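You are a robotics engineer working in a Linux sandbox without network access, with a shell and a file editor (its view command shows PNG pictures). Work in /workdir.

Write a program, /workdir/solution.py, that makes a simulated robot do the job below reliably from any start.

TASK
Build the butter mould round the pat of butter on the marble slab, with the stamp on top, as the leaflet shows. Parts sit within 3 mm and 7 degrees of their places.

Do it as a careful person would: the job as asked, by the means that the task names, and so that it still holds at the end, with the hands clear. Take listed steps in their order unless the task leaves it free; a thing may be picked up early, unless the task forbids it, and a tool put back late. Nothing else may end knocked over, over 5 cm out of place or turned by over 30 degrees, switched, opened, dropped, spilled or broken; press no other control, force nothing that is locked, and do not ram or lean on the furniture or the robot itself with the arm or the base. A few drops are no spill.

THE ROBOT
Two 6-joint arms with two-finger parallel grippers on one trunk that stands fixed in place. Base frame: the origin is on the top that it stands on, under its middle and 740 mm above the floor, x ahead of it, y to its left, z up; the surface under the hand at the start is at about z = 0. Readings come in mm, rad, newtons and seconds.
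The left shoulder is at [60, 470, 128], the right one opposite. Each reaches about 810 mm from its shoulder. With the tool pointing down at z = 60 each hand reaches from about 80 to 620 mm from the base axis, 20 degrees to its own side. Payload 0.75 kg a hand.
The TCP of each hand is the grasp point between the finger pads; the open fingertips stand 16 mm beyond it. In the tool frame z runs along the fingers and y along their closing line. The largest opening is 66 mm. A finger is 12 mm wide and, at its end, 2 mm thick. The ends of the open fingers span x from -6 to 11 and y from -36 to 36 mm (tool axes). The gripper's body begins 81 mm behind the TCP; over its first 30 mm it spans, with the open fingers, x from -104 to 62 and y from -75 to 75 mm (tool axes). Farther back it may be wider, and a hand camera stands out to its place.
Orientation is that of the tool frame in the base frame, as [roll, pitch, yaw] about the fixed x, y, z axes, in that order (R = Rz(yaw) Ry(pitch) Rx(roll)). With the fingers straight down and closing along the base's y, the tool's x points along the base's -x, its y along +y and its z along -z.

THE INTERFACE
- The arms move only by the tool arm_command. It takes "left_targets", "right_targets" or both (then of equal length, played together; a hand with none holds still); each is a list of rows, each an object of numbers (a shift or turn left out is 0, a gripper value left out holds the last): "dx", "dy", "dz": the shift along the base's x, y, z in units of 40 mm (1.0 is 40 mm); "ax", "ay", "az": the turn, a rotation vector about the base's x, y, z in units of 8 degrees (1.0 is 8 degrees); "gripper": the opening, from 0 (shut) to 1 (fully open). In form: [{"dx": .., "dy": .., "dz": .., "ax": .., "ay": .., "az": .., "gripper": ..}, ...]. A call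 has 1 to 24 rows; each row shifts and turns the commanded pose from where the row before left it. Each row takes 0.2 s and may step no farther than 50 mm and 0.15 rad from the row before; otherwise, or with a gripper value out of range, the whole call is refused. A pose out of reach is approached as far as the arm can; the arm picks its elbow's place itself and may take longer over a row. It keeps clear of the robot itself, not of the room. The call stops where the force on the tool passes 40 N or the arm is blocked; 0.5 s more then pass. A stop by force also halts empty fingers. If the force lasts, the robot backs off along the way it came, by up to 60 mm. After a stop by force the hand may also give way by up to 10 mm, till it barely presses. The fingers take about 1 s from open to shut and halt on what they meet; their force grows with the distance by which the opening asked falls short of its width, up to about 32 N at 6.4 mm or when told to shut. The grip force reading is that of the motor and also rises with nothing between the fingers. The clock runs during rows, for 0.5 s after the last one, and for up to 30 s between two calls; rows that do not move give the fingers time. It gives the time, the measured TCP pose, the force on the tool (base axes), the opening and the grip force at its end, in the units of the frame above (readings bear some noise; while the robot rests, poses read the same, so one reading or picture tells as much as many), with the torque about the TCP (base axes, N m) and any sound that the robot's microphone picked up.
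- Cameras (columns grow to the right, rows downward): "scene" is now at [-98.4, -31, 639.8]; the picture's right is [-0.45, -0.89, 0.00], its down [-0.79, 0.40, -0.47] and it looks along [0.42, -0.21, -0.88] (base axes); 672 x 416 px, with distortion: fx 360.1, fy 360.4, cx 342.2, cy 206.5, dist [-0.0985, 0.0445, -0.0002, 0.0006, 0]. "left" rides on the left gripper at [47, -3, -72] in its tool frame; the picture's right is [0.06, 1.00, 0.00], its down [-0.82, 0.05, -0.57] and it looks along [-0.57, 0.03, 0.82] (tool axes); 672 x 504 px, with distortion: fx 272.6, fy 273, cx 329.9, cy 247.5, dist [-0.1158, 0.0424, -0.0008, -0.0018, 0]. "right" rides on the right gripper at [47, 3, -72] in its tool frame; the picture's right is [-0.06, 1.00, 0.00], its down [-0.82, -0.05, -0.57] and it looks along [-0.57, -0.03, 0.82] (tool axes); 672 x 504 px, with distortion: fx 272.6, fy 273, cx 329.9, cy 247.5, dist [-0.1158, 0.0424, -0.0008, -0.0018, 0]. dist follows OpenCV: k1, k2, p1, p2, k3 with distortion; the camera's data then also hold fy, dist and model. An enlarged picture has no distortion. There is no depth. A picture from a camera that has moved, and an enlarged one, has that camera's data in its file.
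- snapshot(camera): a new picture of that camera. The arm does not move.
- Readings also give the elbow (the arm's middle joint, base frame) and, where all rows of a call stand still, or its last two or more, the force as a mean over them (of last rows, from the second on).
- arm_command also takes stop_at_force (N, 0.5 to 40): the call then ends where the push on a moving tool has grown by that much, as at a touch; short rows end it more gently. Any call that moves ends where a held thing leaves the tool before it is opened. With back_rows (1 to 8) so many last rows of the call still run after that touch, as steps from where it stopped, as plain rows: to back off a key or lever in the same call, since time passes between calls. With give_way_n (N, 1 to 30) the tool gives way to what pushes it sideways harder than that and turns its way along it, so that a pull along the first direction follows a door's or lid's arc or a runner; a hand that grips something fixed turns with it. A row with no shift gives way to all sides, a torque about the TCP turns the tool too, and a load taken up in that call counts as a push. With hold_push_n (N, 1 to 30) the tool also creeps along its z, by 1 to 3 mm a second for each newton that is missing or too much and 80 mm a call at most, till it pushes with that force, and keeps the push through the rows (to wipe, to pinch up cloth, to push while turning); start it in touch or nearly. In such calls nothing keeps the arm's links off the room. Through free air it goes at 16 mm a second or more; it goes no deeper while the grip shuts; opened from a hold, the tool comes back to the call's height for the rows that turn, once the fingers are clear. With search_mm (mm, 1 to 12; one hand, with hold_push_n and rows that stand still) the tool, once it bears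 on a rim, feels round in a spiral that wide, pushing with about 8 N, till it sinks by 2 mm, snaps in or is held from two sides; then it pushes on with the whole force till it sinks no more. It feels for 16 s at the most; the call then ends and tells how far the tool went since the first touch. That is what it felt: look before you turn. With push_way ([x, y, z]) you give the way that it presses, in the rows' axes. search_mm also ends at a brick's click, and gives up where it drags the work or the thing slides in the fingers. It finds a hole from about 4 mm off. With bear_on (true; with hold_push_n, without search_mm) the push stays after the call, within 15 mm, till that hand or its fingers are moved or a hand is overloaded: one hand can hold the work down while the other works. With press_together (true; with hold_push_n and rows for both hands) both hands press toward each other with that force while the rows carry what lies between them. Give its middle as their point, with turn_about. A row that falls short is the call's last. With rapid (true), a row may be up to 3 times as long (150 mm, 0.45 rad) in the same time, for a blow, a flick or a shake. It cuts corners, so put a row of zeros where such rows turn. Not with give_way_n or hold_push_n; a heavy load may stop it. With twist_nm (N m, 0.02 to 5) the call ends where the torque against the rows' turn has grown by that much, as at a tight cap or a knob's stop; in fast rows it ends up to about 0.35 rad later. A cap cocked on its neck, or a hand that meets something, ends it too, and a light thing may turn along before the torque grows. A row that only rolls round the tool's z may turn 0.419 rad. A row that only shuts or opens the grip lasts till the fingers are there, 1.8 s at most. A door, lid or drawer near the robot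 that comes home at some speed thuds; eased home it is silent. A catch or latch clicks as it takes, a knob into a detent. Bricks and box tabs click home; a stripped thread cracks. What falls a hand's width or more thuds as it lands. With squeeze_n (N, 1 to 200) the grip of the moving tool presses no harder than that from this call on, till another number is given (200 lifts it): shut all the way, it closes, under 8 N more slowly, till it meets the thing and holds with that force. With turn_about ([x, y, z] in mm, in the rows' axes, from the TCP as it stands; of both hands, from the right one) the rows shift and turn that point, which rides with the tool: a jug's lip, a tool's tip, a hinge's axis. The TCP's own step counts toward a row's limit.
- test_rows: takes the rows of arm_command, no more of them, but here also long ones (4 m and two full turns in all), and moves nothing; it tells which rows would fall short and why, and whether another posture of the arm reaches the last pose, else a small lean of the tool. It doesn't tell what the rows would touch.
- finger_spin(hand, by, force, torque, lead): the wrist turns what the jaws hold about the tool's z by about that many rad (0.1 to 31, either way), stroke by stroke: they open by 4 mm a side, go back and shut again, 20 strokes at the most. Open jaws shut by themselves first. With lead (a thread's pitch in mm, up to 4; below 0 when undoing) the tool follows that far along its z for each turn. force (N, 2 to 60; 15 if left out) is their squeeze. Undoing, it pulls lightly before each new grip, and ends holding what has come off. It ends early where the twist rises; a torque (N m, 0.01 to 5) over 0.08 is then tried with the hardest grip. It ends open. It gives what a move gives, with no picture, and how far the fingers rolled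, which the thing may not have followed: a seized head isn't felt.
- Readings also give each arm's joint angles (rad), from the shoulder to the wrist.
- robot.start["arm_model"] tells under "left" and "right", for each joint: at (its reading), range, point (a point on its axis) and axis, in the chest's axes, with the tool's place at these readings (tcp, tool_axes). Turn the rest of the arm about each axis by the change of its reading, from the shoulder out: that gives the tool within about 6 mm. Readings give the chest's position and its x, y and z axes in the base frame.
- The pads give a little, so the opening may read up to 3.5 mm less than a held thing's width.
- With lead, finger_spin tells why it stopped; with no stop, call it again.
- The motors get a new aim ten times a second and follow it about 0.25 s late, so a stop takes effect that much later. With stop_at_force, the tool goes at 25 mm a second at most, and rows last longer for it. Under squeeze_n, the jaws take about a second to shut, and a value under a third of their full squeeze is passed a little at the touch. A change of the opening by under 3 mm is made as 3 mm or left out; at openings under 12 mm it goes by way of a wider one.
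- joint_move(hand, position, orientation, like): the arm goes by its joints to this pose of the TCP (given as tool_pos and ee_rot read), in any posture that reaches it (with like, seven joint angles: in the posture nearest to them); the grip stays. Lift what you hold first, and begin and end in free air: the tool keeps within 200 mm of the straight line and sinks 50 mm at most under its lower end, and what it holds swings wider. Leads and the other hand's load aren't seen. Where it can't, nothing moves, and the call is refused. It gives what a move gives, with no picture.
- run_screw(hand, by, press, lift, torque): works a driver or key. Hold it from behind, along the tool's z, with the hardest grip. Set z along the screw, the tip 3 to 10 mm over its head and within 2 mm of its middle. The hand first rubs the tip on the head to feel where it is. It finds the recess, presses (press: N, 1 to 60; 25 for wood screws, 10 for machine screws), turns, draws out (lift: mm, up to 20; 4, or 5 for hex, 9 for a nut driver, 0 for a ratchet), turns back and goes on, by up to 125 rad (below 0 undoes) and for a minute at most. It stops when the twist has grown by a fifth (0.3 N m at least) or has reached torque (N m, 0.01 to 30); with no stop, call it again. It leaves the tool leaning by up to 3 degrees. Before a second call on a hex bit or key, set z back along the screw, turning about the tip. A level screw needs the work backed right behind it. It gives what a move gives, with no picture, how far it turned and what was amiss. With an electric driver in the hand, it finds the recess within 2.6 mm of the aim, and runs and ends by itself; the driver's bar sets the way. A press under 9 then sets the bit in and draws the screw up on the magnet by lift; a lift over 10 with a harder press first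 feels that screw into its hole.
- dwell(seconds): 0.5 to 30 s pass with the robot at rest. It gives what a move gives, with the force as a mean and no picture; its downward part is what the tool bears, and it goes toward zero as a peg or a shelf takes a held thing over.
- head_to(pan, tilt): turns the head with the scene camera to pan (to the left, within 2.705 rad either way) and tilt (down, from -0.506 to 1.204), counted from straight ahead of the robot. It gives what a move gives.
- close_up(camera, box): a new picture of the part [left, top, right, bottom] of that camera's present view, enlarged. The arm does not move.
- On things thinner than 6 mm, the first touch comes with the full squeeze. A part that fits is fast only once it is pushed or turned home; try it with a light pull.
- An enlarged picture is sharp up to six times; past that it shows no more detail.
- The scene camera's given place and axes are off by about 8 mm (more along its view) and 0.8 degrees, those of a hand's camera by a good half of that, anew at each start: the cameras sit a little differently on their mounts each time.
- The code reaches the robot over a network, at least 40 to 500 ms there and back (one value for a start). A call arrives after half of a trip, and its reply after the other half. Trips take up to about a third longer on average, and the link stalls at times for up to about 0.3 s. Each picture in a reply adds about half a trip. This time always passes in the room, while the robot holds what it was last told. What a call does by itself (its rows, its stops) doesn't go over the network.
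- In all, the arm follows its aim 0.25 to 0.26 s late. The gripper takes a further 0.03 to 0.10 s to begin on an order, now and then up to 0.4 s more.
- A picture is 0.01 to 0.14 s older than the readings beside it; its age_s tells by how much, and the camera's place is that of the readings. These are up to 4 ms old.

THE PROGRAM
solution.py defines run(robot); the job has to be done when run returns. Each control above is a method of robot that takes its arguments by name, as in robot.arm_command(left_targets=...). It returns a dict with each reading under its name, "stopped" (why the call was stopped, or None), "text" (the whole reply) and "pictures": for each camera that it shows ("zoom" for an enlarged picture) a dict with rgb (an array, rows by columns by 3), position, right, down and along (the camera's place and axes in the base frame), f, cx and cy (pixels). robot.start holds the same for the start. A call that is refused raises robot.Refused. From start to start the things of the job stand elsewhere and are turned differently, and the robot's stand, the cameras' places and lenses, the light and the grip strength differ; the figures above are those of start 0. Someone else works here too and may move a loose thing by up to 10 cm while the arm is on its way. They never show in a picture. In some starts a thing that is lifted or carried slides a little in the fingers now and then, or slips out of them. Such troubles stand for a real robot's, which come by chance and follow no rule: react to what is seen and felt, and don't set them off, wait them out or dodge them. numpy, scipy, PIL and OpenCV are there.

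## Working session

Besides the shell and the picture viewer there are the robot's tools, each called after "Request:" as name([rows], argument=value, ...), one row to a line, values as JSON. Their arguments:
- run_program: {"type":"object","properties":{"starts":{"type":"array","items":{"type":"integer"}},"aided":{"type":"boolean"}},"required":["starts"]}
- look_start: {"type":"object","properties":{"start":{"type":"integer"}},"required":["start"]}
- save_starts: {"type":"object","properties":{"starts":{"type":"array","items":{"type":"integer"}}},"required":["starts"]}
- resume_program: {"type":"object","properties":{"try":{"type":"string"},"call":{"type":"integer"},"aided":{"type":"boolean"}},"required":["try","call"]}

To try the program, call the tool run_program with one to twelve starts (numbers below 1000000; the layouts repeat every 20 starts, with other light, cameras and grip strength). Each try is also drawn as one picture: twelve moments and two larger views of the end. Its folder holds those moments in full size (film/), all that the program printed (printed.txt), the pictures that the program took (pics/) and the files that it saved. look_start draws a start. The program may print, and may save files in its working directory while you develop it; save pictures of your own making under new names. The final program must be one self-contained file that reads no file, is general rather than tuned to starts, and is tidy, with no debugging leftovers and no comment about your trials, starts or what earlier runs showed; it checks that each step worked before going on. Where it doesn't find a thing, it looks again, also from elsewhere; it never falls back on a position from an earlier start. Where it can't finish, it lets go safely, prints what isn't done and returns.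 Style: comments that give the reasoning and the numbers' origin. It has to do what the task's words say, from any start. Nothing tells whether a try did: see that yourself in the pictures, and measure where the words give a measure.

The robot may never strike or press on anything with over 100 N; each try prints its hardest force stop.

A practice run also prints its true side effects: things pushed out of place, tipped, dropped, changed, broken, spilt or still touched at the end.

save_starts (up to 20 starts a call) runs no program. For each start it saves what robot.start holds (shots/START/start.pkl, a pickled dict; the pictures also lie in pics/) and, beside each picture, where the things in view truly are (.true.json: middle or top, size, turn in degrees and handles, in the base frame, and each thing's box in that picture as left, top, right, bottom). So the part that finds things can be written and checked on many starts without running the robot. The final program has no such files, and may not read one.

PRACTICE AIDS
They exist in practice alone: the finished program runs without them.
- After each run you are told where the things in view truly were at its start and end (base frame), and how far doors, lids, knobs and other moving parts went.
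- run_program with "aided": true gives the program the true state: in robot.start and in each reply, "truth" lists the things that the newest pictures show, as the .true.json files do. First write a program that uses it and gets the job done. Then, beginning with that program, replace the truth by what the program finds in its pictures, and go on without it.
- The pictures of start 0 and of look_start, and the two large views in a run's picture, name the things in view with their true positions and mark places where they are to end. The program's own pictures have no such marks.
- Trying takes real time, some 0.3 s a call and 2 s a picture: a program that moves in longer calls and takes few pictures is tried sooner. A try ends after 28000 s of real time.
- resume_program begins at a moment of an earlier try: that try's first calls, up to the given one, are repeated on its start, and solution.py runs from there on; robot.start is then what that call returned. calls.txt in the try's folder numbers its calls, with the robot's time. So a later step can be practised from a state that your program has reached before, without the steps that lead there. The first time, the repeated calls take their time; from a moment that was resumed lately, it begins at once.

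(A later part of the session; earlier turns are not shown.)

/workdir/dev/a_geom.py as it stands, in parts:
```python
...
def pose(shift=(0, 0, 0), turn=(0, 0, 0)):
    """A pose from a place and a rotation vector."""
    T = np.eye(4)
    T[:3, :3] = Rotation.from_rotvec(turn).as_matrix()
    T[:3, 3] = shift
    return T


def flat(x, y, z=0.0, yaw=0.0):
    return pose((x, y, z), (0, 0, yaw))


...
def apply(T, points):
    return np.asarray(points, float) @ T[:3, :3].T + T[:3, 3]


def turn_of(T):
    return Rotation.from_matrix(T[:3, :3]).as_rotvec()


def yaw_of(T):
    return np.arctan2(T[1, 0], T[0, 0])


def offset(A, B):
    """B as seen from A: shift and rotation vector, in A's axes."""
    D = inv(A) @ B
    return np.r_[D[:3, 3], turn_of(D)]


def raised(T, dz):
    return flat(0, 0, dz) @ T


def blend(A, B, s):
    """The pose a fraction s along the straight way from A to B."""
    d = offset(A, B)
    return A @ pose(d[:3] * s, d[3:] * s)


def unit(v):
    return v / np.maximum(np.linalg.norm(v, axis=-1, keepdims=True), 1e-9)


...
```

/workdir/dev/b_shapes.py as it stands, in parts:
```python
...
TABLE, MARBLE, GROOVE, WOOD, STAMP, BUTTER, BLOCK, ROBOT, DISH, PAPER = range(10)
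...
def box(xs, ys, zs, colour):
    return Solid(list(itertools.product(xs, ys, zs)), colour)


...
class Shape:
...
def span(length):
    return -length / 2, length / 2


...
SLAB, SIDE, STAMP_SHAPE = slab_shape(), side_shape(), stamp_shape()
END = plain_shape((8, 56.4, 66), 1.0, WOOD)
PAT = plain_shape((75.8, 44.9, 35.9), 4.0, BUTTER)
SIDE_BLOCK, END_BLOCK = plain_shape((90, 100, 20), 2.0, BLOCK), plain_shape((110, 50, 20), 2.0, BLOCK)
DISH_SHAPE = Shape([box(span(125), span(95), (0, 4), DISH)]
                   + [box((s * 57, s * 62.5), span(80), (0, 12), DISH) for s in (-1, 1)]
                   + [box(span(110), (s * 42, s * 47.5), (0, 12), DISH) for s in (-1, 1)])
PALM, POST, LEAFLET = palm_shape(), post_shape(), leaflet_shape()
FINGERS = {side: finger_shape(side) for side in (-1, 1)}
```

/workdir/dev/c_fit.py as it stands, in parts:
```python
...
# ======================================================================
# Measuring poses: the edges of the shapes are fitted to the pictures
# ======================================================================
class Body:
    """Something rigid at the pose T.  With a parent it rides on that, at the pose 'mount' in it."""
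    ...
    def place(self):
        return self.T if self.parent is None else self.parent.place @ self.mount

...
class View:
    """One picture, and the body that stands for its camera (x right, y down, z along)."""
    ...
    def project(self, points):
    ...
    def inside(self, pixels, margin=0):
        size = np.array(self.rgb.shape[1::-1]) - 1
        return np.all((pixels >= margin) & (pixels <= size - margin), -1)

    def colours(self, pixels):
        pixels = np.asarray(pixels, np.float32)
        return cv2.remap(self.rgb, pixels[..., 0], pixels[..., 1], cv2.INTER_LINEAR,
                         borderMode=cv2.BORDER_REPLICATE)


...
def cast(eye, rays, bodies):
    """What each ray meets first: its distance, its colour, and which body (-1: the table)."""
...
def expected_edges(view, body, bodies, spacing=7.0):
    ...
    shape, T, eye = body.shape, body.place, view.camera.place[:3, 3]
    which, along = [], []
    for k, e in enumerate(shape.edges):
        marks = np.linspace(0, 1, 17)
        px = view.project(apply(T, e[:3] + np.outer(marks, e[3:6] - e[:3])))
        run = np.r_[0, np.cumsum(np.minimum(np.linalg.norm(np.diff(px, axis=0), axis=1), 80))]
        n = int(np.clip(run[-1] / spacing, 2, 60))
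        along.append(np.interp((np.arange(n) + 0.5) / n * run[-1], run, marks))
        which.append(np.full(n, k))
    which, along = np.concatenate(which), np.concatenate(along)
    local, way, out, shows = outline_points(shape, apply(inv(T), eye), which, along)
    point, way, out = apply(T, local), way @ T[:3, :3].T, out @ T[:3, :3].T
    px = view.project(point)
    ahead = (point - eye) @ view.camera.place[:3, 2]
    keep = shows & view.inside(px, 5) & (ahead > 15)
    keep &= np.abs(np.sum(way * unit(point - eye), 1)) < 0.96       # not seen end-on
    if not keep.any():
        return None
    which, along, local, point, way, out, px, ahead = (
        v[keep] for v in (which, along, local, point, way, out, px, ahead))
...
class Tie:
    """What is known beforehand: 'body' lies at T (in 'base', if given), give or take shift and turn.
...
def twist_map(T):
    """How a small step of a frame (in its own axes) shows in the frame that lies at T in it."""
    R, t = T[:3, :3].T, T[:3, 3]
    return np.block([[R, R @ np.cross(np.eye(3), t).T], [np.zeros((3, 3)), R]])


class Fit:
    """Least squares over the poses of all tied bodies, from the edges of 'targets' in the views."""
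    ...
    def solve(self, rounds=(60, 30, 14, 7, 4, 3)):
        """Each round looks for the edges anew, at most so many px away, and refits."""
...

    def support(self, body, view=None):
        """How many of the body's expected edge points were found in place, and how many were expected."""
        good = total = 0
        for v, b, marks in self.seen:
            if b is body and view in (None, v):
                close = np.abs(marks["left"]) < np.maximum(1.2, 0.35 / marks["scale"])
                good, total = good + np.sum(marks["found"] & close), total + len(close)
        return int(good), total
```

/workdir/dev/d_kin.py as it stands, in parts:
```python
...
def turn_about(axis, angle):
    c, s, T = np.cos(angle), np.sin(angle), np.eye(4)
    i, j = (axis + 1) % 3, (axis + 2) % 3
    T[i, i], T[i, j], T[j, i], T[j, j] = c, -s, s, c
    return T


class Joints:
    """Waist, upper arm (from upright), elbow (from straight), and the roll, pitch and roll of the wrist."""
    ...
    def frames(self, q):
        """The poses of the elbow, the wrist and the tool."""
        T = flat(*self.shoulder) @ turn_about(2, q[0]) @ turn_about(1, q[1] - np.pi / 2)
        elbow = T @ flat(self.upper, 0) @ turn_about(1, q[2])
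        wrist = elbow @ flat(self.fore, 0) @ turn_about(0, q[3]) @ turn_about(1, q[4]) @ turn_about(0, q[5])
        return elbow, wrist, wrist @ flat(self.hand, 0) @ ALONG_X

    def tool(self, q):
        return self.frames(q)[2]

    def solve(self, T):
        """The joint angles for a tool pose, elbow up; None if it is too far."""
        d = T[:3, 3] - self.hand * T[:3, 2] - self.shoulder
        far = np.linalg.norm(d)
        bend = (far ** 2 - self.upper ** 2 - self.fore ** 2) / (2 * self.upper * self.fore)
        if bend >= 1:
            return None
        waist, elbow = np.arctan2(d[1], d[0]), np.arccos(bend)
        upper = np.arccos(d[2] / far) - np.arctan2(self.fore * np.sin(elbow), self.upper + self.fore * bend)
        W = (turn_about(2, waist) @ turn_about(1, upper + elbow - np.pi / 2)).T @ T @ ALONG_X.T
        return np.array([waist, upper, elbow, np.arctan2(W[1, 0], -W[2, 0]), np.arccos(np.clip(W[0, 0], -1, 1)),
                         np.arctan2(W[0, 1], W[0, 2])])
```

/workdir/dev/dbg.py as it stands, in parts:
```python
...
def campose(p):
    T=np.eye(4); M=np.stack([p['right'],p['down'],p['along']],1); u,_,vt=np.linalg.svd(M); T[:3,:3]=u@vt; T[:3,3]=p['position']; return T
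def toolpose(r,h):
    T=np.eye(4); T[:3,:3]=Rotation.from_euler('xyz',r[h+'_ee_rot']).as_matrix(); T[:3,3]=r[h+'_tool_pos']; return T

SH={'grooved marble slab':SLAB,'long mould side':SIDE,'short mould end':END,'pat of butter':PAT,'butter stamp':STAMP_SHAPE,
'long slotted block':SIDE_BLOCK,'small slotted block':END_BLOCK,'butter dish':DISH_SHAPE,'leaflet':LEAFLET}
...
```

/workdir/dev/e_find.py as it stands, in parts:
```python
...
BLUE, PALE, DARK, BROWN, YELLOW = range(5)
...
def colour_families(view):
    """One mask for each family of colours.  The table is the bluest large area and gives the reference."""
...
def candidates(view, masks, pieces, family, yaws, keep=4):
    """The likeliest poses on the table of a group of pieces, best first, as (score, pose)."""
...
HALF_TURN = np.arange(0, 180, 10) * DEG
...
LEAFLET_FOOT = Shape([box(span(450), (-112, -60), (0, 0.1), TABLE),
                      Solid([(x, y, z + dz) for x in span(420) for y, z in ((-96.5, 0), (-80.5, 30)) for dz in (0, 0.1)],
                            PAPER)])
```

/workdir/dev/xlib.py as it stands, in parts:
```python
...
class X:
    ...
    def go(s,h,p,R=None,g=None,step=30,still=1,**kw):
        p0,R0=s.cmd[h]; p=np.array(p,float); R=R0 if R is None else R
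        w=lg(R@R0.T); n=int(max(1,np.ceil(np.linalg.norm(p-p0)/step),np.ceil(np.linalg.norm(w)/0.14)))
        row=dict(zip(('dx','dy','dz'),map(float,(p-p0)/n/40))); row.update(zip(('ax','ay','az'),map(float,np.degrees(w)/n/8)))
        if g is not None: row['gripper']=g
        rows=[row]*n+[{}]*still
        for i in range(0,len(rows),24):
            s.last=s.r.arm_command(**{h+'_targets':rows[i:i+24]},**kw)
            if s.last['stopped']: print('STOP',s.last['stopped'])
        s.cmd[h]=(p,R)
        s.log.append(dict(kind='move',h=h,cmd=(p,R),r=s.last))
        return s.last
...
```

```bash
cd /workdir; python3 - <<'E'
s=open('dev/d_kin.py').read()
s=s.replace('''        """The joint angles for a tool pose, elbow up; None if it is too far."""''','''        """The joint angles for a tool pose, elbow up; the elbow comes out straight if it is too far."""''')
s=s.replace('''        bend = (far ** 2 - self.upper ** 2 - self.fore ** 2) / (2 * self.upper * self.fore)
        if bend >= 1:
            return None
''','''        bend = min(1.0, (far ** 2 - self.upper ** 2 - self.fore ** 2) / (2 * self.upper * self.fore))
''')
open('dev/d_kin.py','w').write(s)
E
cat > dev/f_arm.py <<'E'
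from e_find import *
# ======================================================================
# Moving an arm
# ======================================================================
DOWN = np.diag([-1.0, 1, -1, 1])        # fingers down, the camera behind them on the -x side
FULL_OPENING = 66.0
# The ranges of the robot's arm model in the angles of Joints, less about 6 degrees for the errors of
# the readings.  The elbow stays 28 degrees short of straight, and the wrist off its straight pose.
LOWEST = np.array([-2.9, -1.4, 0.49, -2.0, 0.3, -2.85])
HIGHEST = np.array([2.9, 1.32, 2.75, 2.0, 2.09, 2.85])
LIMB = Shape([box((0, 300), span(70), span(76), ROBOT)])


class Setback(Exception):
    """A step didn't go as meant; the job looks at the table again and goes on from what it finds."""


def camera_pose(picture):
    T = pose(picture["position"])
    T[:3, :3] = Rotation.from_matrix(np.c_[picture["right"], picture["down"], picture["along"]]).as_matrix()
    return T


class Arm:
    """An arm, with what has been learnt of its errors.

    skew: offsets of the six joints and of the shoulder's place, between readings and pictures.
    sag, play: a joint rests at its command + sag - play * (the way it last went).
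    """

    def __init__(self, robot, name):
        self.robot, self.name = robot, name
        self.joints = Joints(robot.start["arm_model"][name], np.array(robot.start["chest position"]))
        self.skew = np.zeros(9)
        self.skew_doubt = np.diag(np.r_[np.array([1, 1, 1, 2.5, 2.5, 2.5]) * DEG, 7, 7, 3] ** 2)
        self.lag = np.c_[np.zeros(6), np.array([2, 12, 4, 3.5, 4, 3]) / 1000]       # sag and play
        self.lag_doubt = np.array([np.diag([0.03, 0.3 * p]) ** 2 for p in self.lag[:, 1]])
        self.way = np.zeros(6)
        self.hand = Body(name + " hand", PALM)
        self.fingers = [Body(name + " finger", FINGERS[s], parent=self.hand) for s in (-1, 1)]
        self.limbs = [Body(name + " limb", LIMB) for _ in range(2)]
        self.bodies = [self.hand] + self.fingers + self.limbs
        self.load = None
        self.take(robot.start)
        self.camera = Body(name + " camera", parent=self.hand,
                           mount=inv(self.read) @ camera_pose(robot.start["pictures"][name]))
        self.command, self.wanted, self.last_seen = self.read, self.hand.T, self.q

    def true_pose(self, q):
        return flat(*self.skew[6:]) @ self.joints.tool(q + self.skew[:6])

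    def angles(self, T):
        """The readings at which the hand truly is at T."""
        return self.joints.solve(flat(*-self.skew[6:]) @ T) - self.skew[:6]

    def reaches(self, T):
        q = self.angles(T)
        return bool(np.all((q > LOWEST) & (q < HIGHEST)) and q[2] + self.skew[2] > 0.3)

    def take(self, reply):
        """Bring the model of the arm, and of what it holds, up to the readings."""
        self.read = pose(reply[self.name + "_tool_pos"])
        self.read[:3, :3] = Rotation.from_euler("xyz", reply[self.name + "_ee_rot"]).as_matrix()
        self.q, self.width = self.joints.solve(self.read), reply[self.name + "_width"]
        self.force = np.array(reply[self.name + "_force"])
        before, self.hand.T = self.hand.T, self.true_pose(self.q)
        if self.load is not None:
            self.load.T = self.hand.T @ inv(before) @ self.load.T
        for side, finger in zip((-1, 1), self.fingers):
            finger.mount = flat(0, side * self.width / 2)
        elbow = self.joints.frames(self.q)[0]
        self.limbs[0].T = elbow @ turn_about(1, -self.q[2]) @ flat(-self.joints.upper, 0)
        self.limbs[1].T = elbow

    def skew_slopes(self):
        """How the hand's pose depends on the skew, which gets less sure the farther the arm has gone."""
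        gone = min(1.0, 0.06 + np.linalg.norm(self.q - self.last_seen))
        doubt = self.skew_doubt + np.diag(np.r_[np.full(6, 0.007), np.full(3, 1.5)] ** 2) * gone
        T = self.true_pose(self.q)
        J = [offset(T, self.true_pose(self.q + 1e-4 * e)) / 1e-4 for e in np.eye(6)]
        return np.c_[np.array(J).T, np.vstack([T[:3, :3].T, np.zeros((3, 3))])], doubt

    def tie(self):
        """Where the readings put the hand; most of the doubt is a turn about the wrist."""
        J, doubt = self.skew_slopes()
        wrist = flat(0, 0, -self.joints.hand)
        spread = np.sqrt(np.diag(twist_map(wrist) @ J @ doubt @ J.T @ twist_map(wrist).T))
        return Tie(self.hand, self.true_pose(self.q), 1.5 * spread[:3], 1.5 * spread[3:] / DEG, about=wrist)

    def learn(self):
        """Take in the hand's pose as a picture has just shown it (a Kalman step)."""
        J, doubt = self.skew_slopes()
        noise = np.diag(np.r_[np.full(3, 0.05), np.full(3, 0.0004)] ** 2)
        gain = doubt @ J.T @ np.linalg.inv(J @ doubt @ J.T + noise)
        for _ in range(3):
            self.skew = self.skew + gain @ offset(self.true_pose(self.q), self.hand.T)
        self.skew_doubt, self.last_seen = doubt - gain @ J @ doubt, self.q

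    def learn_lag(self, before, command):
        """Take in where each joint has come to rest against its command (a Kalman step for each)."""
        gone = np.linalg.norm(self.q - before)
        for j in range(6):
            self.lag_doubt[j, 0, 0] += 0.0004 ** 2 + 0.012 ** 2 * min(gone, 1)
            h = np.array([1, -self.way[j]])
            miss = self.q[j] - command[j] - h @ self.lag[j]
            # A joint that stood still tells something only if it should have moved.
            if (self.q[j] - before[j]) * self.way[j] > 0.002 or miss * self.way[j] < -0.002:
                gain = self.lag_doubt[j] @ h / (h @ self.lag_doubt[j] @ h + 0.0025 ** 2)
                self.lag[j] += gain * miss
                self.lag_doubt[j] -= np.outer(gain, h @ self.lag_doubt[j])
        self.lag[:, 1] = np.clip(self.lag[:, 1], 0.001, 0.03)

    @staticmethod
    def row(A, B):
        shift, turn = (B[:3, 3] - A[:3, 3]) / 40, turn_of(B @ inv(A)) / (8 * DEG)
        return dict(zip(("dx", "dy", "dz", "ax", "ay", "az"), map(float, np.r_[shift, turn])))

    def send(self, rows, **options):
        for first in range(0, len(rows), 24):
            reply = self.robot.arm_command(**{self.name + "_targets": rows[first:first + 24]}, **options)
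            self.take(reply)
            trouble = reply["stopped"] or next((key for key in reply if "out of reach" in key), None)
            if trouble:
                # The robot now commands the pose that it has got to.
                self.command, self.wanted = self.read, self.hand.T
                self.lag[:, 0], self.lag_doubt[:, 0, 0] = 0, 0.02 ** 2
                raise Setback(f"the {self.name} arm stopped: {trouble}")

    def follow(self, path, touching=False, rest=0):
        """Go through a list of joint readings, one a row, the first being where the way starts.

        Each joint's command leads by its play, so that it arrives in spite of its friction.
        """
        rows, before, turned = [], self.q, path[0].copy()
        for q in path[1:]:
            moves = np.abs(q - turned) > 0.0012         # less than one count of an encoder isn't a move
            self.way[moves], turned[moves] = np.sign(q - turned)[moves], q[moves]
            command = q - self.lag[:, 0] + self.lag[:, 1] * self.way
            A, B = self.command, self.joints.tool(command)
            step = offset(A, B)
            n = int(max(np.linalg.norm(step[:3]) / 48, np.linalg.norm(step[3:]) / 0.145)) + 1
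            rows += [self.row(blend(A, B, k / n), blend(A, B, (k + 1) / n)) for k in range(n)]
            self.command = B
        self.send(rows + [{}] * rest)
        self.wanted = self.true_pose(path[-1])
        if not touching:
            self.learn_lag(before, command)

    def move(self, T, speed=60.0, touching=False):
        """Take the hand straight to T at about this speed (mm/s).

        In touch with something the way starts at the last aim, so that the push is kept.
        """
        start = self.wanted if touching else self.hand.T
        step = offset(start, T)
        n = int(max(np.linalg.norm(step[:3]), 200 * np.linalg.norm(step[3:])) / (0.2 * speed)) + 1
        path = [self.angles(blend(start, T, k / n)) for k in range(n + 1)]
        if not touching:
            path[0] = self.q
        self.follow(path, touching, rest=int(speed > 30))

    def swing(self, stations):
        """Go by the joints through the given readings, starting and ending softly."""
        marks = np.array([self.q] + list(stations))
        fine = np.vstack([np.linspace(a, b, 20, endpoint=False) for a, b in zip(marks, marks[1:])] + [marks[-1]])
        tools = [self.joints.tool(q) for q in fine]
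        steps = np.array([offset(a, b) for a, b in zip(tools, tools[1:])])
        # A row takes 0.2 s: at most 200 mm/s and 0.65 rad/s.
        effort = np.r_[0, np.cumsum(np.maximum(np.linalg.norm(steps[:, :3], axis=1) / 40,
                                               np.linalg.norm(steps[:, 3:], axis=1) / 0.13) + 1e-6)]
        pace = np.r_[0.3, 0.7, np.ones(max(0, int(np.ceil(effort[-1] - 1.9)))), 0.6, 0.3]
        at = np.r_[0, np.cumsum(pace)] / pace.sum() * effort[-1]
        self.follow(list(np.array([np.interp(at, effort, fine[:, j]) for j in range(6)]).T), rest=1)

    def grip(self, opening, squeeze=200):
        row = {"gripper": float(np.clip(opening / FULL_OPENING, 0, 1))}
        self.send([row, {}], squeeze_n=squeeze)
E
cat > dev/g_world.py <<'E'
from f_arm import *
# ======================================================================
# The table and what is on it
# ======================================================================
HERE = np.eye(4)
FLIP = flat(0, 0, 0, np.pi)
# The boards stand 8 mm above the table in their blocks' slots; the pat lies 4 mm up in its dish.
SIDE_SLOTS = [flat(0, y, 8) for y in (-28, 28)]
END_SLOTS = [flat(x, 0, 8) for x in (-27, 27)]


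def resting(body, shift=2.0, turn=1.5, lean=0.02):
    """A tie for a thing that stands on something: it may have slid, but keeps its height."""
    upright = inv(pose(turn=turn_of(body.T)))
    return Tie(body, body.T, (shift, shift, 0.03 + lean / 2), (lean, lean, turn), about=upright)


class World:
    def __init__(self, robot):
        self.robot = robot
        self.arms = [Arm(robot, name) for name in ("left", "right")]
        self.head = Body("head camera")
        self.post = Body("mast", POST)
        self.slab, self.leaflet = Body("slab", SLAB), Body("leaflet", LEAFLET)
        self.pat, self.dish = Body("pat of butter", PAT), Body("dish", DISH_SHAPE)
        self.sides = [Body("long side", SIDE) for _ in range(2)]
        self.ends = [Body("short end", END) for _ in range(2)]
        self.side_block, self.end_block = Body("long block", SIDE_BLOCK), Body("small block", END_BLOCK)
        self.stamp = Body("stamp", STAMP_SHAPE)
        self.known = []         # the things whose places are known
        self.overview = None

    @property
    def bodies(self):
        return self.known + [self.post] + [b for arm in self.arms for b in arm.bodies]

    # ---------------------------------------------------------------- pictures
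    def aim_head(self, pan, tilt):
        self.robot.head_to(pan=pan, tilt=tilt)
        self.robot.dwell(seconds=0.5)
        picture = self.robot.snapshot(camera="scene")["pictures"]["scene"]
        self.head.T = camera_pose(picture)
        self.overview = View(picture, self.head)

    def close_up(self, things, margin=10):
        """An enlarged picture of these things from the head."""
        px = self.overview.project(np.vstack([apply(b.place, b.shape.corners) for b in things]))
        size = np.array(self.overview.rgb.shape[1::-1], float)
        zoom = np.clip(np.min(size / (np.ptp(px, axis=0) + 2 * margin)), 1.2, 6)
        corner = np.clip((px.min(0) + px.max(0) - size / zoom) / 2, 0, size - size / zoom)
        reply = self.robot.close_up(camera="scene", box=[int(v) for v in np.r_[corner, corner + size / zoom]])
        return View(reply["pictures"]["zoom"], self.head)

    def hand_view(self, arm):
        return View(self.robot.snapshot(camera=arm.name)["pictures"][arm.name], arm.camera)

    def locate_camera(self, arm):
        """Find how a hand's camera sits on its mount from the open fingers in its picture."""
        loose = Body("camera", T=arm.camera.place)
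        view = self.hand_view(arm)
        view.camera = loose
        fit = Fit([view], arm.fingers, arm.fingers, [Tie(loose, loose.T, 5, 0.3)]).solve((40, 20, 10, 5, 3))
        if all(fit.shows(finger, 0.5) for finger in arm.fingers):
            arm.camera.mount = inv(arm.hand.T) @ loose.T
            return True
        return False

    # ---------------------------------------------------------------- finding
    def free_masks(self):
        """The colour masks of a new overview, with the known things blotted out."""
        self.overview = View(self.robot.snapshot(camera="scene")["pictures"]["scene"], self.head)
        blot = np.ones(self.overview.rgb.shape[:2], np.uint8)
        for body in self.known:
            for solid in body.shape.solids if body is not self.leaflet else ():
                px = self.overview.project(apply(body.T, solid.corners))
                cv2.fillConvexPoly(blot, cv2.convexHull(np.round(px).astype(np.int32)), 0)
        return [m * blot for m in colour_families(self.overview)]

    def behind_leaflet(self, T):
        x, y, _ = apply(inv(self.leaflet.T), T[:3, 3])
        return self.leaflet in self.known and y > -96 and abs(x) < 210 + 0.3 * (y + 96)

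    def find(self, group, family, masks, yaws=HALF_TURN):
        """Look for a group of (body, pose in the group); the best matches are checked in close-ups."""
        things = [body for body, _ in group]
        before = [body.T for body in things]
        others = [b for b in self.bodies if b not in things]
        for score, T in candidates(self.overview, masks, [(b.shape, at) for b, at in group], family, yaws, 6):
            if score < 0.45 or self.behind_leaflet(T):
                continue
            carrier, view = Body("group"), None
            riders = [Body(b.name, b.shape, parent=carrier, mount=at) for b, at in group]
            for twist in (0, -18, 18):      # a small, round thing's yaw is unsure in the overview
                carrier.T = T @ flat(0, 0, 0, twist * DEG)
                view = view or self.close_up(riders)
                fit = Fit([view], riders, riders + others, [resting(carrier, 6, 8)]).solve((45, 30, 18, 10, 6, 4))
                if all(fit.shows(r, 0.6, 1.0) for r in riders if r.shape.colour != BLOCK):
                    for body, rider in zip(things, riders):
                        body.T = rider.place
                    self.known += [b for b in things if b not in self.known]
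                    return view
        for body, T in zip(things, before):
            body.T = T
        return None

    def find_leaflet(self, masks):
        facing = np.arange(-126, -53, 6) * DEG
        foot = flat(0, 96)
        for score, T in candidates(self.overview, masks, [(LEAFLET_FOOT, foot)], PALE, facing, 2):
            self.leaflet.T = T @ foot
            fit = Fit([self.overview], [self.leaflet], [self.leaflet], [resting(self.leaflet, 15, 4)])
            if score > 0.6 and fit.solve((20, 12, 7, 4)).shows(self.leaflet, 0.4):
                self.known += [self.leaflet] * (self.leaflet not in self.known)
                return True
        return False

    def face_notches(self, side, views):
        """Turn a long side's model so that its notches are where the pictures show them."""
        unlike = np.zeros(2)
        for view, (k, y), x in itertools.product(views, enumerate((3.6, -3.6)), (-45, 45)):
            spots = apply(side.T, [(x + dx, y, 62) for dx in (-3.5, 0, 3.5, -10, 10)])
            eye, px = view.camera.place[:3, 3], view.project(spots)
            depth = cast(eye, unit(spots - eye), self.bodies)[0]
            if view.inside(px, 2).all() and np.all(depth > np.linalg.norm(spots - eye, axis=1) - 3):
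                rgb = view.colours(px[None])[0]
                unlike[k] += np.abs(rgb[:3] - rgb[3:].mean(0)).mean()
        if unlike[1] > unlike[0]:
            side.T = side.T @ FLIP
        return unlike

    def survey(self):
        """Find everything, and correct the head camera's pose by the things' known sizes and heights."""
        masks = self.free_masks()
        self.find_leaflet(masks)
        groups = [([(self.slab, HERE)], PALE),
                  ([(self.side_block, HERE)] + list(zip(self.sides, SIDE_SLOTS)), BROWN),
                  ([(self.end_block, HERE)] + list(zip(self.ends, END_SLOTS)), BROWN),
                  ([(self.pat, flat(0, 0, 4))], YELLOW), ([(self.stamp, HERE)], BROWN)]
        views = []
        for group, family in groups:
            if group[0][0] is self.stamp:
                masks = self.free_masks()       # the boards are of much the same colour
            views.append(self.find(group, family, masks))
        views = [v for v in views if v is not None]
        things = [b for b in self.known if b is not self.leaflet]
        ties = [Tie(self.head, self.head.T, (7, 7, 12), 0.8)] + [resting(b, 20, 2) for b in things]
        self.fit = Fit(views, things, self.bodies, ties).solve((10, 7, 5, 4, 3))
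        self.find_leaflet(masks)
        self.dish.T = raised(self.pat.T, -4)
        self.known.append(self.dish)
        for side in self.sides:
            print(self.face_notches(side, views))
E
python3 - <<'E'
s=open('/workdir/dev/c_fit.py').read()
a=s.index('    def support(')
s=s[:a]+'''    def support(self, body, view=None, slack=0.35):
        """How many of the body's expected edge points lie within slack mm, and how many were expected."""
        good = total = 0
        for v, b, marks in self.seen:
            if b is body and view in (None, v):
                close = np.abs(marks["left"]) < np.maximum(1.2, slack / marks["scale"])
                good, total = good + np.sum(marks["found"] & close), total + len(close)
        return int(good), total

    def shows(self, body, share=0.55, slack=0.35):
        good, total = self.support(body, None, slack)
        return good >= max(12, share * total)
'''
s=s.replace('''        which.append(np.full(n, k))
''','''        which.append(np.full(n, k))
    if not which:
        return None
''')
open('/workdir/dev/c_fit.py','w').write(s)
E
cat > dev/rec.py <<'E'
"""Development only: record the calls of a run, and replay them."""
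import pickle, zlib, time, numpy as np, cv2
class Rec:
    def __init__(s,robot): s._r=robot; s.start=robot.start; s.Refused=robot.Refused; s.f=open('rec.pkl','wb'); pickle.dump(('start',{},robot.start),s.f); s.n=0; s.last=robot.start; s.truth=robot.start.get('truth')
    def __getattr__(s,name):
        def call(**kw):
            r=getattr(s._r,name)(**kw); s.n+=1
            if r.get('truth'): s.truth=r['truth']
            pickle.dump((name,kw,r),s.f); s.f.flush()
            if 't' in r: s.last=r
            return r
        return call
def load(path):
    f=open(path,'rb'); out=[]
    while True:
        try: out.append(pickle.load(f))
        except (EOFError,pickle.UnpicklingError): return out
class End(BaseException): pass
class Replay:
    class Refused(Exception): pass
    def __init__(s,path,stop=None): s.L=load(path); s.start=s.L[0][2]; s.n=0; s.last=s.start; s.stop=stop or len(s.L)-1; s.truth=s.start.get('truth')
    def __getattr__(s,name):
        def call(**kw):
            if s.n>=s.stop: raise End('end of record')
            s.n+=1; n,k,r=s.L[s.n]
            if n!=name: raise End(f'diverged at {s.n}: {n} vs {name}')
            if 't' in r: s.last=r
            return r
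        return call
E
cat > solution.py <<'E'
import sys; sys.path.insert(0,'/workdir/dev')
from g_world import *
from rec import Rec
import time
np.set_printoptions(precision=2,suppress=True,linewidth=170)
def run(robot):
    t0=time.time()
    robot=Rec(robot); w=World(robot)
    for a,s in zip(w.arms,(1,-1)):
        a.swing([a.angles(flat(290,s*400,230,-s*0.3)@DOWN)])
        m=a.camera.mount; print(a.name,w.locate_camera(a),offset(m,a.camera.mount)*[1,1,1,57,57,57], a.lag[:,0]*1000)
    w.aim_head(0,1.08); w.survey()
    print([(b.name,b.T[:2,3].round(0),round(yaw_of(b.T)/DEG),w.fit.support(b)) for b in w.known]); print(time.time()-t0)
E
```

```text
(no output)
```

Request:
run_program(starts=[0,3,8,18], aided=true)

```text
start 0: the program ran to its end; ended at 28 s after 21 calls; force stops 0; side effects: none; picture: runs/007_start0/film.png
truly, at the start (base frame, mm): grooved marble slab middle [236.0, -100.0, 12.0], turned -46.0 degrees; long mould side middle [302.0, -314.0, 39.0], turned -117.0 degrees; short mould end middle [213.0, 155.0, 41.0], turned -79.0 degrees; long mould side middle [352.0, -339.0, 39.0], turned -117.0 degrees; short mould end middle [223.0, 102.0, 41.0], turned -79.0 degrees; pat of butter middle [394.0, 97.0, 22.0], turned -96.0 degrees; butter stamp middle [391.0, -198.0, 28.0], turned 88.0 degrees; butter dish middle [394.0, 97.0, 6.0], turned -100.0 degrees; small slotted block middle [218.0, 129.0, 10.0], turned -79.0 degrees; long slotted block middle [327.0, -327.0, 10.0], turned -117.0 degrees; leaflet middle [566.0, -101.0, 133.0], turned -89.0 degrees
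truly, at the end (base frame, mm): grooved marble slab middle [236.0, -100.0, 12.0], turned -46.0 degrees; long mould side middle [302.0, -314.0, 39.0], turned -117.0 degrees; short mould end middle [213.0, 155.0, 41.0], turned -79.0 degrees; long mould side middle [352.0, -339.0, 39.0], turned -117.0 degrees; short mould end middle [223.0, 102.0, 41.0], turned -79.0 degrees; pat of butter middle [394.0, 97.0, 22.0], turned -96.0 degrees; butter stamp middle [391.0, -198.0, 28.0], turned 88.0 degrees; long slotted block middle [327.0, -327.0, 10.0], turned -117.0 degrees; small slotted block middle [218.0, 129.0, 10.0], turned -79.0 degrees; butter dish middle [394.0, 97.0, 6.0], turned -100.0 degrees; leaflet middle [566.0, -101.0, 133.0], turned -89.0 degrees
left True [-2.51  2.96 -0.82 -0.77 -0.24  0.22] [ 14.66 -10.13 -22.9  -12.67  26.47  15.83]
right True [ 6.23 -2.1  -2.68 -0.13  0.02  0.14] [-8.46 -7.54 -5.43  0.    9.22 -6.85]
[0. 0.]
[0. 0.]
[('leaflet', array([562., -92.]), -89, (0, 0)), ('pat of butter', array([385., 104.]), 84, (73, 83)), ('stamp', array([ 383., -191.]), 89, (75, 75)), ('dish', array([385., 104.]), 84, (0, 0))]
41.81791830062866

start 3: the program ran to its end; ended at 32 s after 25 calls; force stops 0; side effects: none; picture: runs/007_start3/film.png
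truly, at the start (base frame, mm): grooved marble slab middle [219.0, 13.0, 12.0], turned -84.0 degrees; long mould side middle [354.0, -116.0, 39.0], turned -59.0 degrees; short mould end middle [177.0, 226.0, 41.0], turned -79.0 degrees; long mould side middle [402.0, -87.0, 39.0], turned -59.0 degrees; short mould end middle [187.0, 173.0, 41.0], turned -79.0 degrees; pat of butter middle [373.0, 209.0, 22.0], turned -105.0 degrees; butter stamp middle [155.0, -205.0, 28.0], turned 103.0 degrees; long slotted block middle [378.0, -101.0, 10.0], turned -59.0 degrees; butter dish middle [373.0, 209.0, 6.0], turned -109.0 degrees; leaflet middle [585.0, -35.0, 133.0], turned -98.0 degrees; small slotted block middle [182.0, 200.0, 10.0], turned -79.0 degrees
truly, at the end (base frame, mm): grooved marble slab middle [219.0, 13.0, 12.0], turned -84.0 degrees; long mould side middle [354.0, -116.0, 39.0], turned -59.0 degrees; short mould end middle [177.0, 226.0, 41.0], turned -79.0 degrees; long mould side middle [402.0, -87.0, 39.0], turned -59.0 degrees; short mould end middle [187.0, 173.0, 41.0], turned -79.0 degrees; pat of butter middle [373.0, 209.0, 22.0], turned -105.0 degrees; butter stamp middle [155.0, -205.0, 28.0], turned 103.0 degrees; butter dish middle [373.0, 209.0, 6.0], turned -109.0 degrees; small slotted block middle [182.0, 200.0, 10.0], turned -79.0 degrees; long slotted block middle [378.0, -101.0, 10.0], turned -59.0 degrees
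left True [ 4.15  2.03  8.17 -0.33 -0.05 -0.25] [  8.99  -1.91 -11.66  -7.64   6.75   9.48]
right False [0. 0. 0. 0. 0. 0.] [-23.08 -10.34 -12.39   0.    13.3  -17.36]
[0. 0.]
[0. 0.]
[('stamp', array([ 150., -210.]), 103, (98, 100)), ('dish', array([0., 0.]), 0, (0, 0))]
46.4863383769989

start 8: the program ran to its end; ended at 20 s after 17 calls; force stops 0; side effects: none; picture: runs/007_start8/film.png
truly, at the start (base frame, mm): grooved marble slab middle [394.0, -74.0, 12.0], turned 91.0 degrees; long mould side middle [316.0, -277.0, 39.0], turned -126.0 degrees; short mould end middle [281.0, 123.0, 41.0], turned -106.0 degrees; long mould side middle [361.0, -311.0, 39.0], turned -126.0 degrees; short mould end middle [266.0, 71.0, 41.0], turned -106.0 degrees; pat of butter middle [418.0, 133.0, 22.0], turned -93.0 degrees; butter stamp middle [149.0, -176.0, 28.0], turned 47.0 degrees; small slotted block middle [274.0, 97.0, 10.0], turned -106.0 degrees; long slotted block middle [338.0, -294.0, 10.0], turned -126.0 degrees; butter dish middle [418.0, 133.0, 6.0], turned -97.0 degrees; leaflet middle [592.0, -12.0, 133.0], turned -92.0 degrees
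truly, at the end (base frame, mm): grooved marble slab middle [394.0, -74.0, 12.0], turned 91.0 degrees; long mould side middle [316.0, -277.0, 39.0], turned -126.0 degrees; short mould end middle [281.0, 123.0, 41.0], turned -106.0 degrees; long mould side middle [361.0, -311.0, 39.0], turned -126.0 degrees; short mould end middle [266.0, 71.0, 41.0], turned -106.0 degrees; pat of butter middle [418.0, 133.0, 22.0], turned -93.0 degrees; butter stamp middle [149.0, -176.0, 28.0], turned 47.0 degrees; long slotted block middle [338.0, -294.0, 10.0], turned -126.0 degrees; butter dish middle [418.0, 133.0, 6.0], turned -97.0 degrees; small slotted block middle [274.0, 97.0, 10.0], turned -106.0 degrees
left True [-0.65 -0.1   2.52 -0.36 -0.13  0.33] [ 23.94  -3.28 -16.41   0.    18.29  24.07]
right True [-1.65  0.04 -2.02 -0.47  0.14 -0.27] [ -5.67  -6.35 -12.35   0.    13.99  -7.98]
[0. 0.]
[0. 0.]
[('slab', array([396., -63.]), 92, (346, 347)), ('small block', array([274., 106.]), 75, (63, 72)), ('short end', array([267.,  80.]), 75, (54, 54)), ('short end', array([281., 132.]), 75, (64, 64)), ('pat of butter', array([419., 144.]), 88, (77, 93)), ('stamp', array([ 152., -169.]), 47, (83, 83)), ('dish', array([419., 144.]), 88, (0, 0))]
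36.38500690460205

start 18: the program ran to its end; ended at 19 s after 14 calls; force stops 0; side effects: none; picture: runs/007_start18/film.png
truly, at the start (base frame, mm): grooved marble slab middle [162.0, 50.0, 12.0], turned -93.0 degrees; long mould side middle [163.0, -142.0, 39.0], turned -112.0 degrees; short mould end middle [51.0, 283.0, 41.0], turned -64.0 degrees; long mould side middle [215.0, -162.0, 39.0], turned -112.0 degrees; short mould end middle [74.0, 234.0, 41.0], turned -64.0 degrees; pat of butter middle [252.0, 226.0, 22.0], turned -88.0 degrees; butter stamp middle [296.0, 52.0, 28.0], turned -47.0 degrees; butter dish middle [252.0, 226.0, 6.0], turned -92.0 degrees; long slotted block middle [189.0, -152.0, 10.0], turned -112.0 degrees
truly, at the end (base frame, mm): grooved marble slab middle [162.0, 50.0, 12.0], turned -93.0 degrees; long mould side middle [163.0, -142.0, 39.0], turned -112.0 degrees; short mould end middle [51.0, 283.0, 41.0], turned -64.0 degrees; long mould side middle [215.0, -162.0, 39.0], turned -112.0 degrees; short mould end middle [74.0, 234.0, 41.0], turned -64.0 degrees; pat of butter middle [252.0, 226.0, 22.0], turned -88.0 degrees; butter stamp middle [296.0, 52.0, 28.0], turned -47.0 degrees; butter dish middle [252.0, 226.0, 6.0], turned -92.0 degrees; small slotted block middle [62.0, 259.0, 10.0], turned -64.0 degrees; long slotted block middle [189.0, -152.0, 10.0], turned -112.0 degrees; leaflet middle [478.0, -15.0, 133.0], turned -85.0 degrees
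left True [-3.04  0.78  1.14 -0.65 -0.16  0.03] [ 4.78 -8.59  0.01  0.   -1.23 -0.6 ]
right True [-2.79  2.82  5.65 -0.74  0.25  0.1 ] [ 0.89 -6.45 -8.32  0.    4.92  1.28]
[ 2.11 96.52]
[  2.72 166.7 ]
[('leaflet', array([490., -26.]), -85, (0, 0)), ('slab', array([169.,  37.]), 87, (417, 417)), ('long block', array([ 197., -165.]), 68, (33, 52)), ('long side', array([ 223., -175.]), -112, (68, 75)), ('long side', array([ 171., -154.]), -112, (80, 86)), ('small block', array([ 70., 247.]), 115, (82, 98)), ('short end', array([ 81., 222.]), 115, (46, 46)), ('short end', array([ 58., 271.]), 115, (49, 49)), ('pat of butter', array([260., 214.]), 92, (93, 101)), ('stamp', array([304.,  40.]), 133, (92, 93)), ('dish', array([260., 214.]), 92, (0, 0))]
35.36308193206787
```

```bash
cd /workdir; ls; ls dev runs; wc -l dev/*.py; cat solution.py
```

```text
dev
pics
runs
shots
solution.py
start0
dev:
__pycache__
a_geom.py
b_shapes.py
c_fit.py
calib.py
d_kin.py
dbg.py
e_find.py
f_arm.py
g_world.py
mont.py
rec.py
xlib.py

runs:
002_start5
003_start5
004_start5
005_start5
006_start1
006_start9
007_start0
007_start18
007_start3
007_start8
   67 dev/a_geom.py
  148 dev/b_shapes.py
  282 dev/c_fit.py
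   63 dev/calib.py
   44 dev/d_kin.py
   34 dev/dbg.py
   89 dev/e_find.py
  177 dev/f_arm.py
  152 dev/g_world.py
    8 dev/mont.py
   29 dev/rec.py
   38 dev/xlib.py
 1131 total
import sys; sys.path.insert(0,'/workdir/dev')
from g_world import *
from rec import Rec
import time
np.set_printoptions(precision=2,suppress=True,linewidth=170)
def run(robot):
    t0=time.time()
    robot=Rec(robot); w=World(robot)
    for a,s in zip(w.arms,(1,-1)):
        a.swing([a.angles(flat(290,s*400,230,-s*0.3)@DOWN)])
        m=a.camera.mount; print(a.name,w.locate_camera(a),offset(m,a.camera.mount)*[1,1,1,57,57,57], a.lag[:,0]*1000)
    w.aim_head(0,1.08); w.survey()
    print([(b.name,b.T[:2,3].round(0),round(yaw_of(b.T)/DEG),w.fit.support(b)) for b in w.known]); print(time.time()-t0)
```

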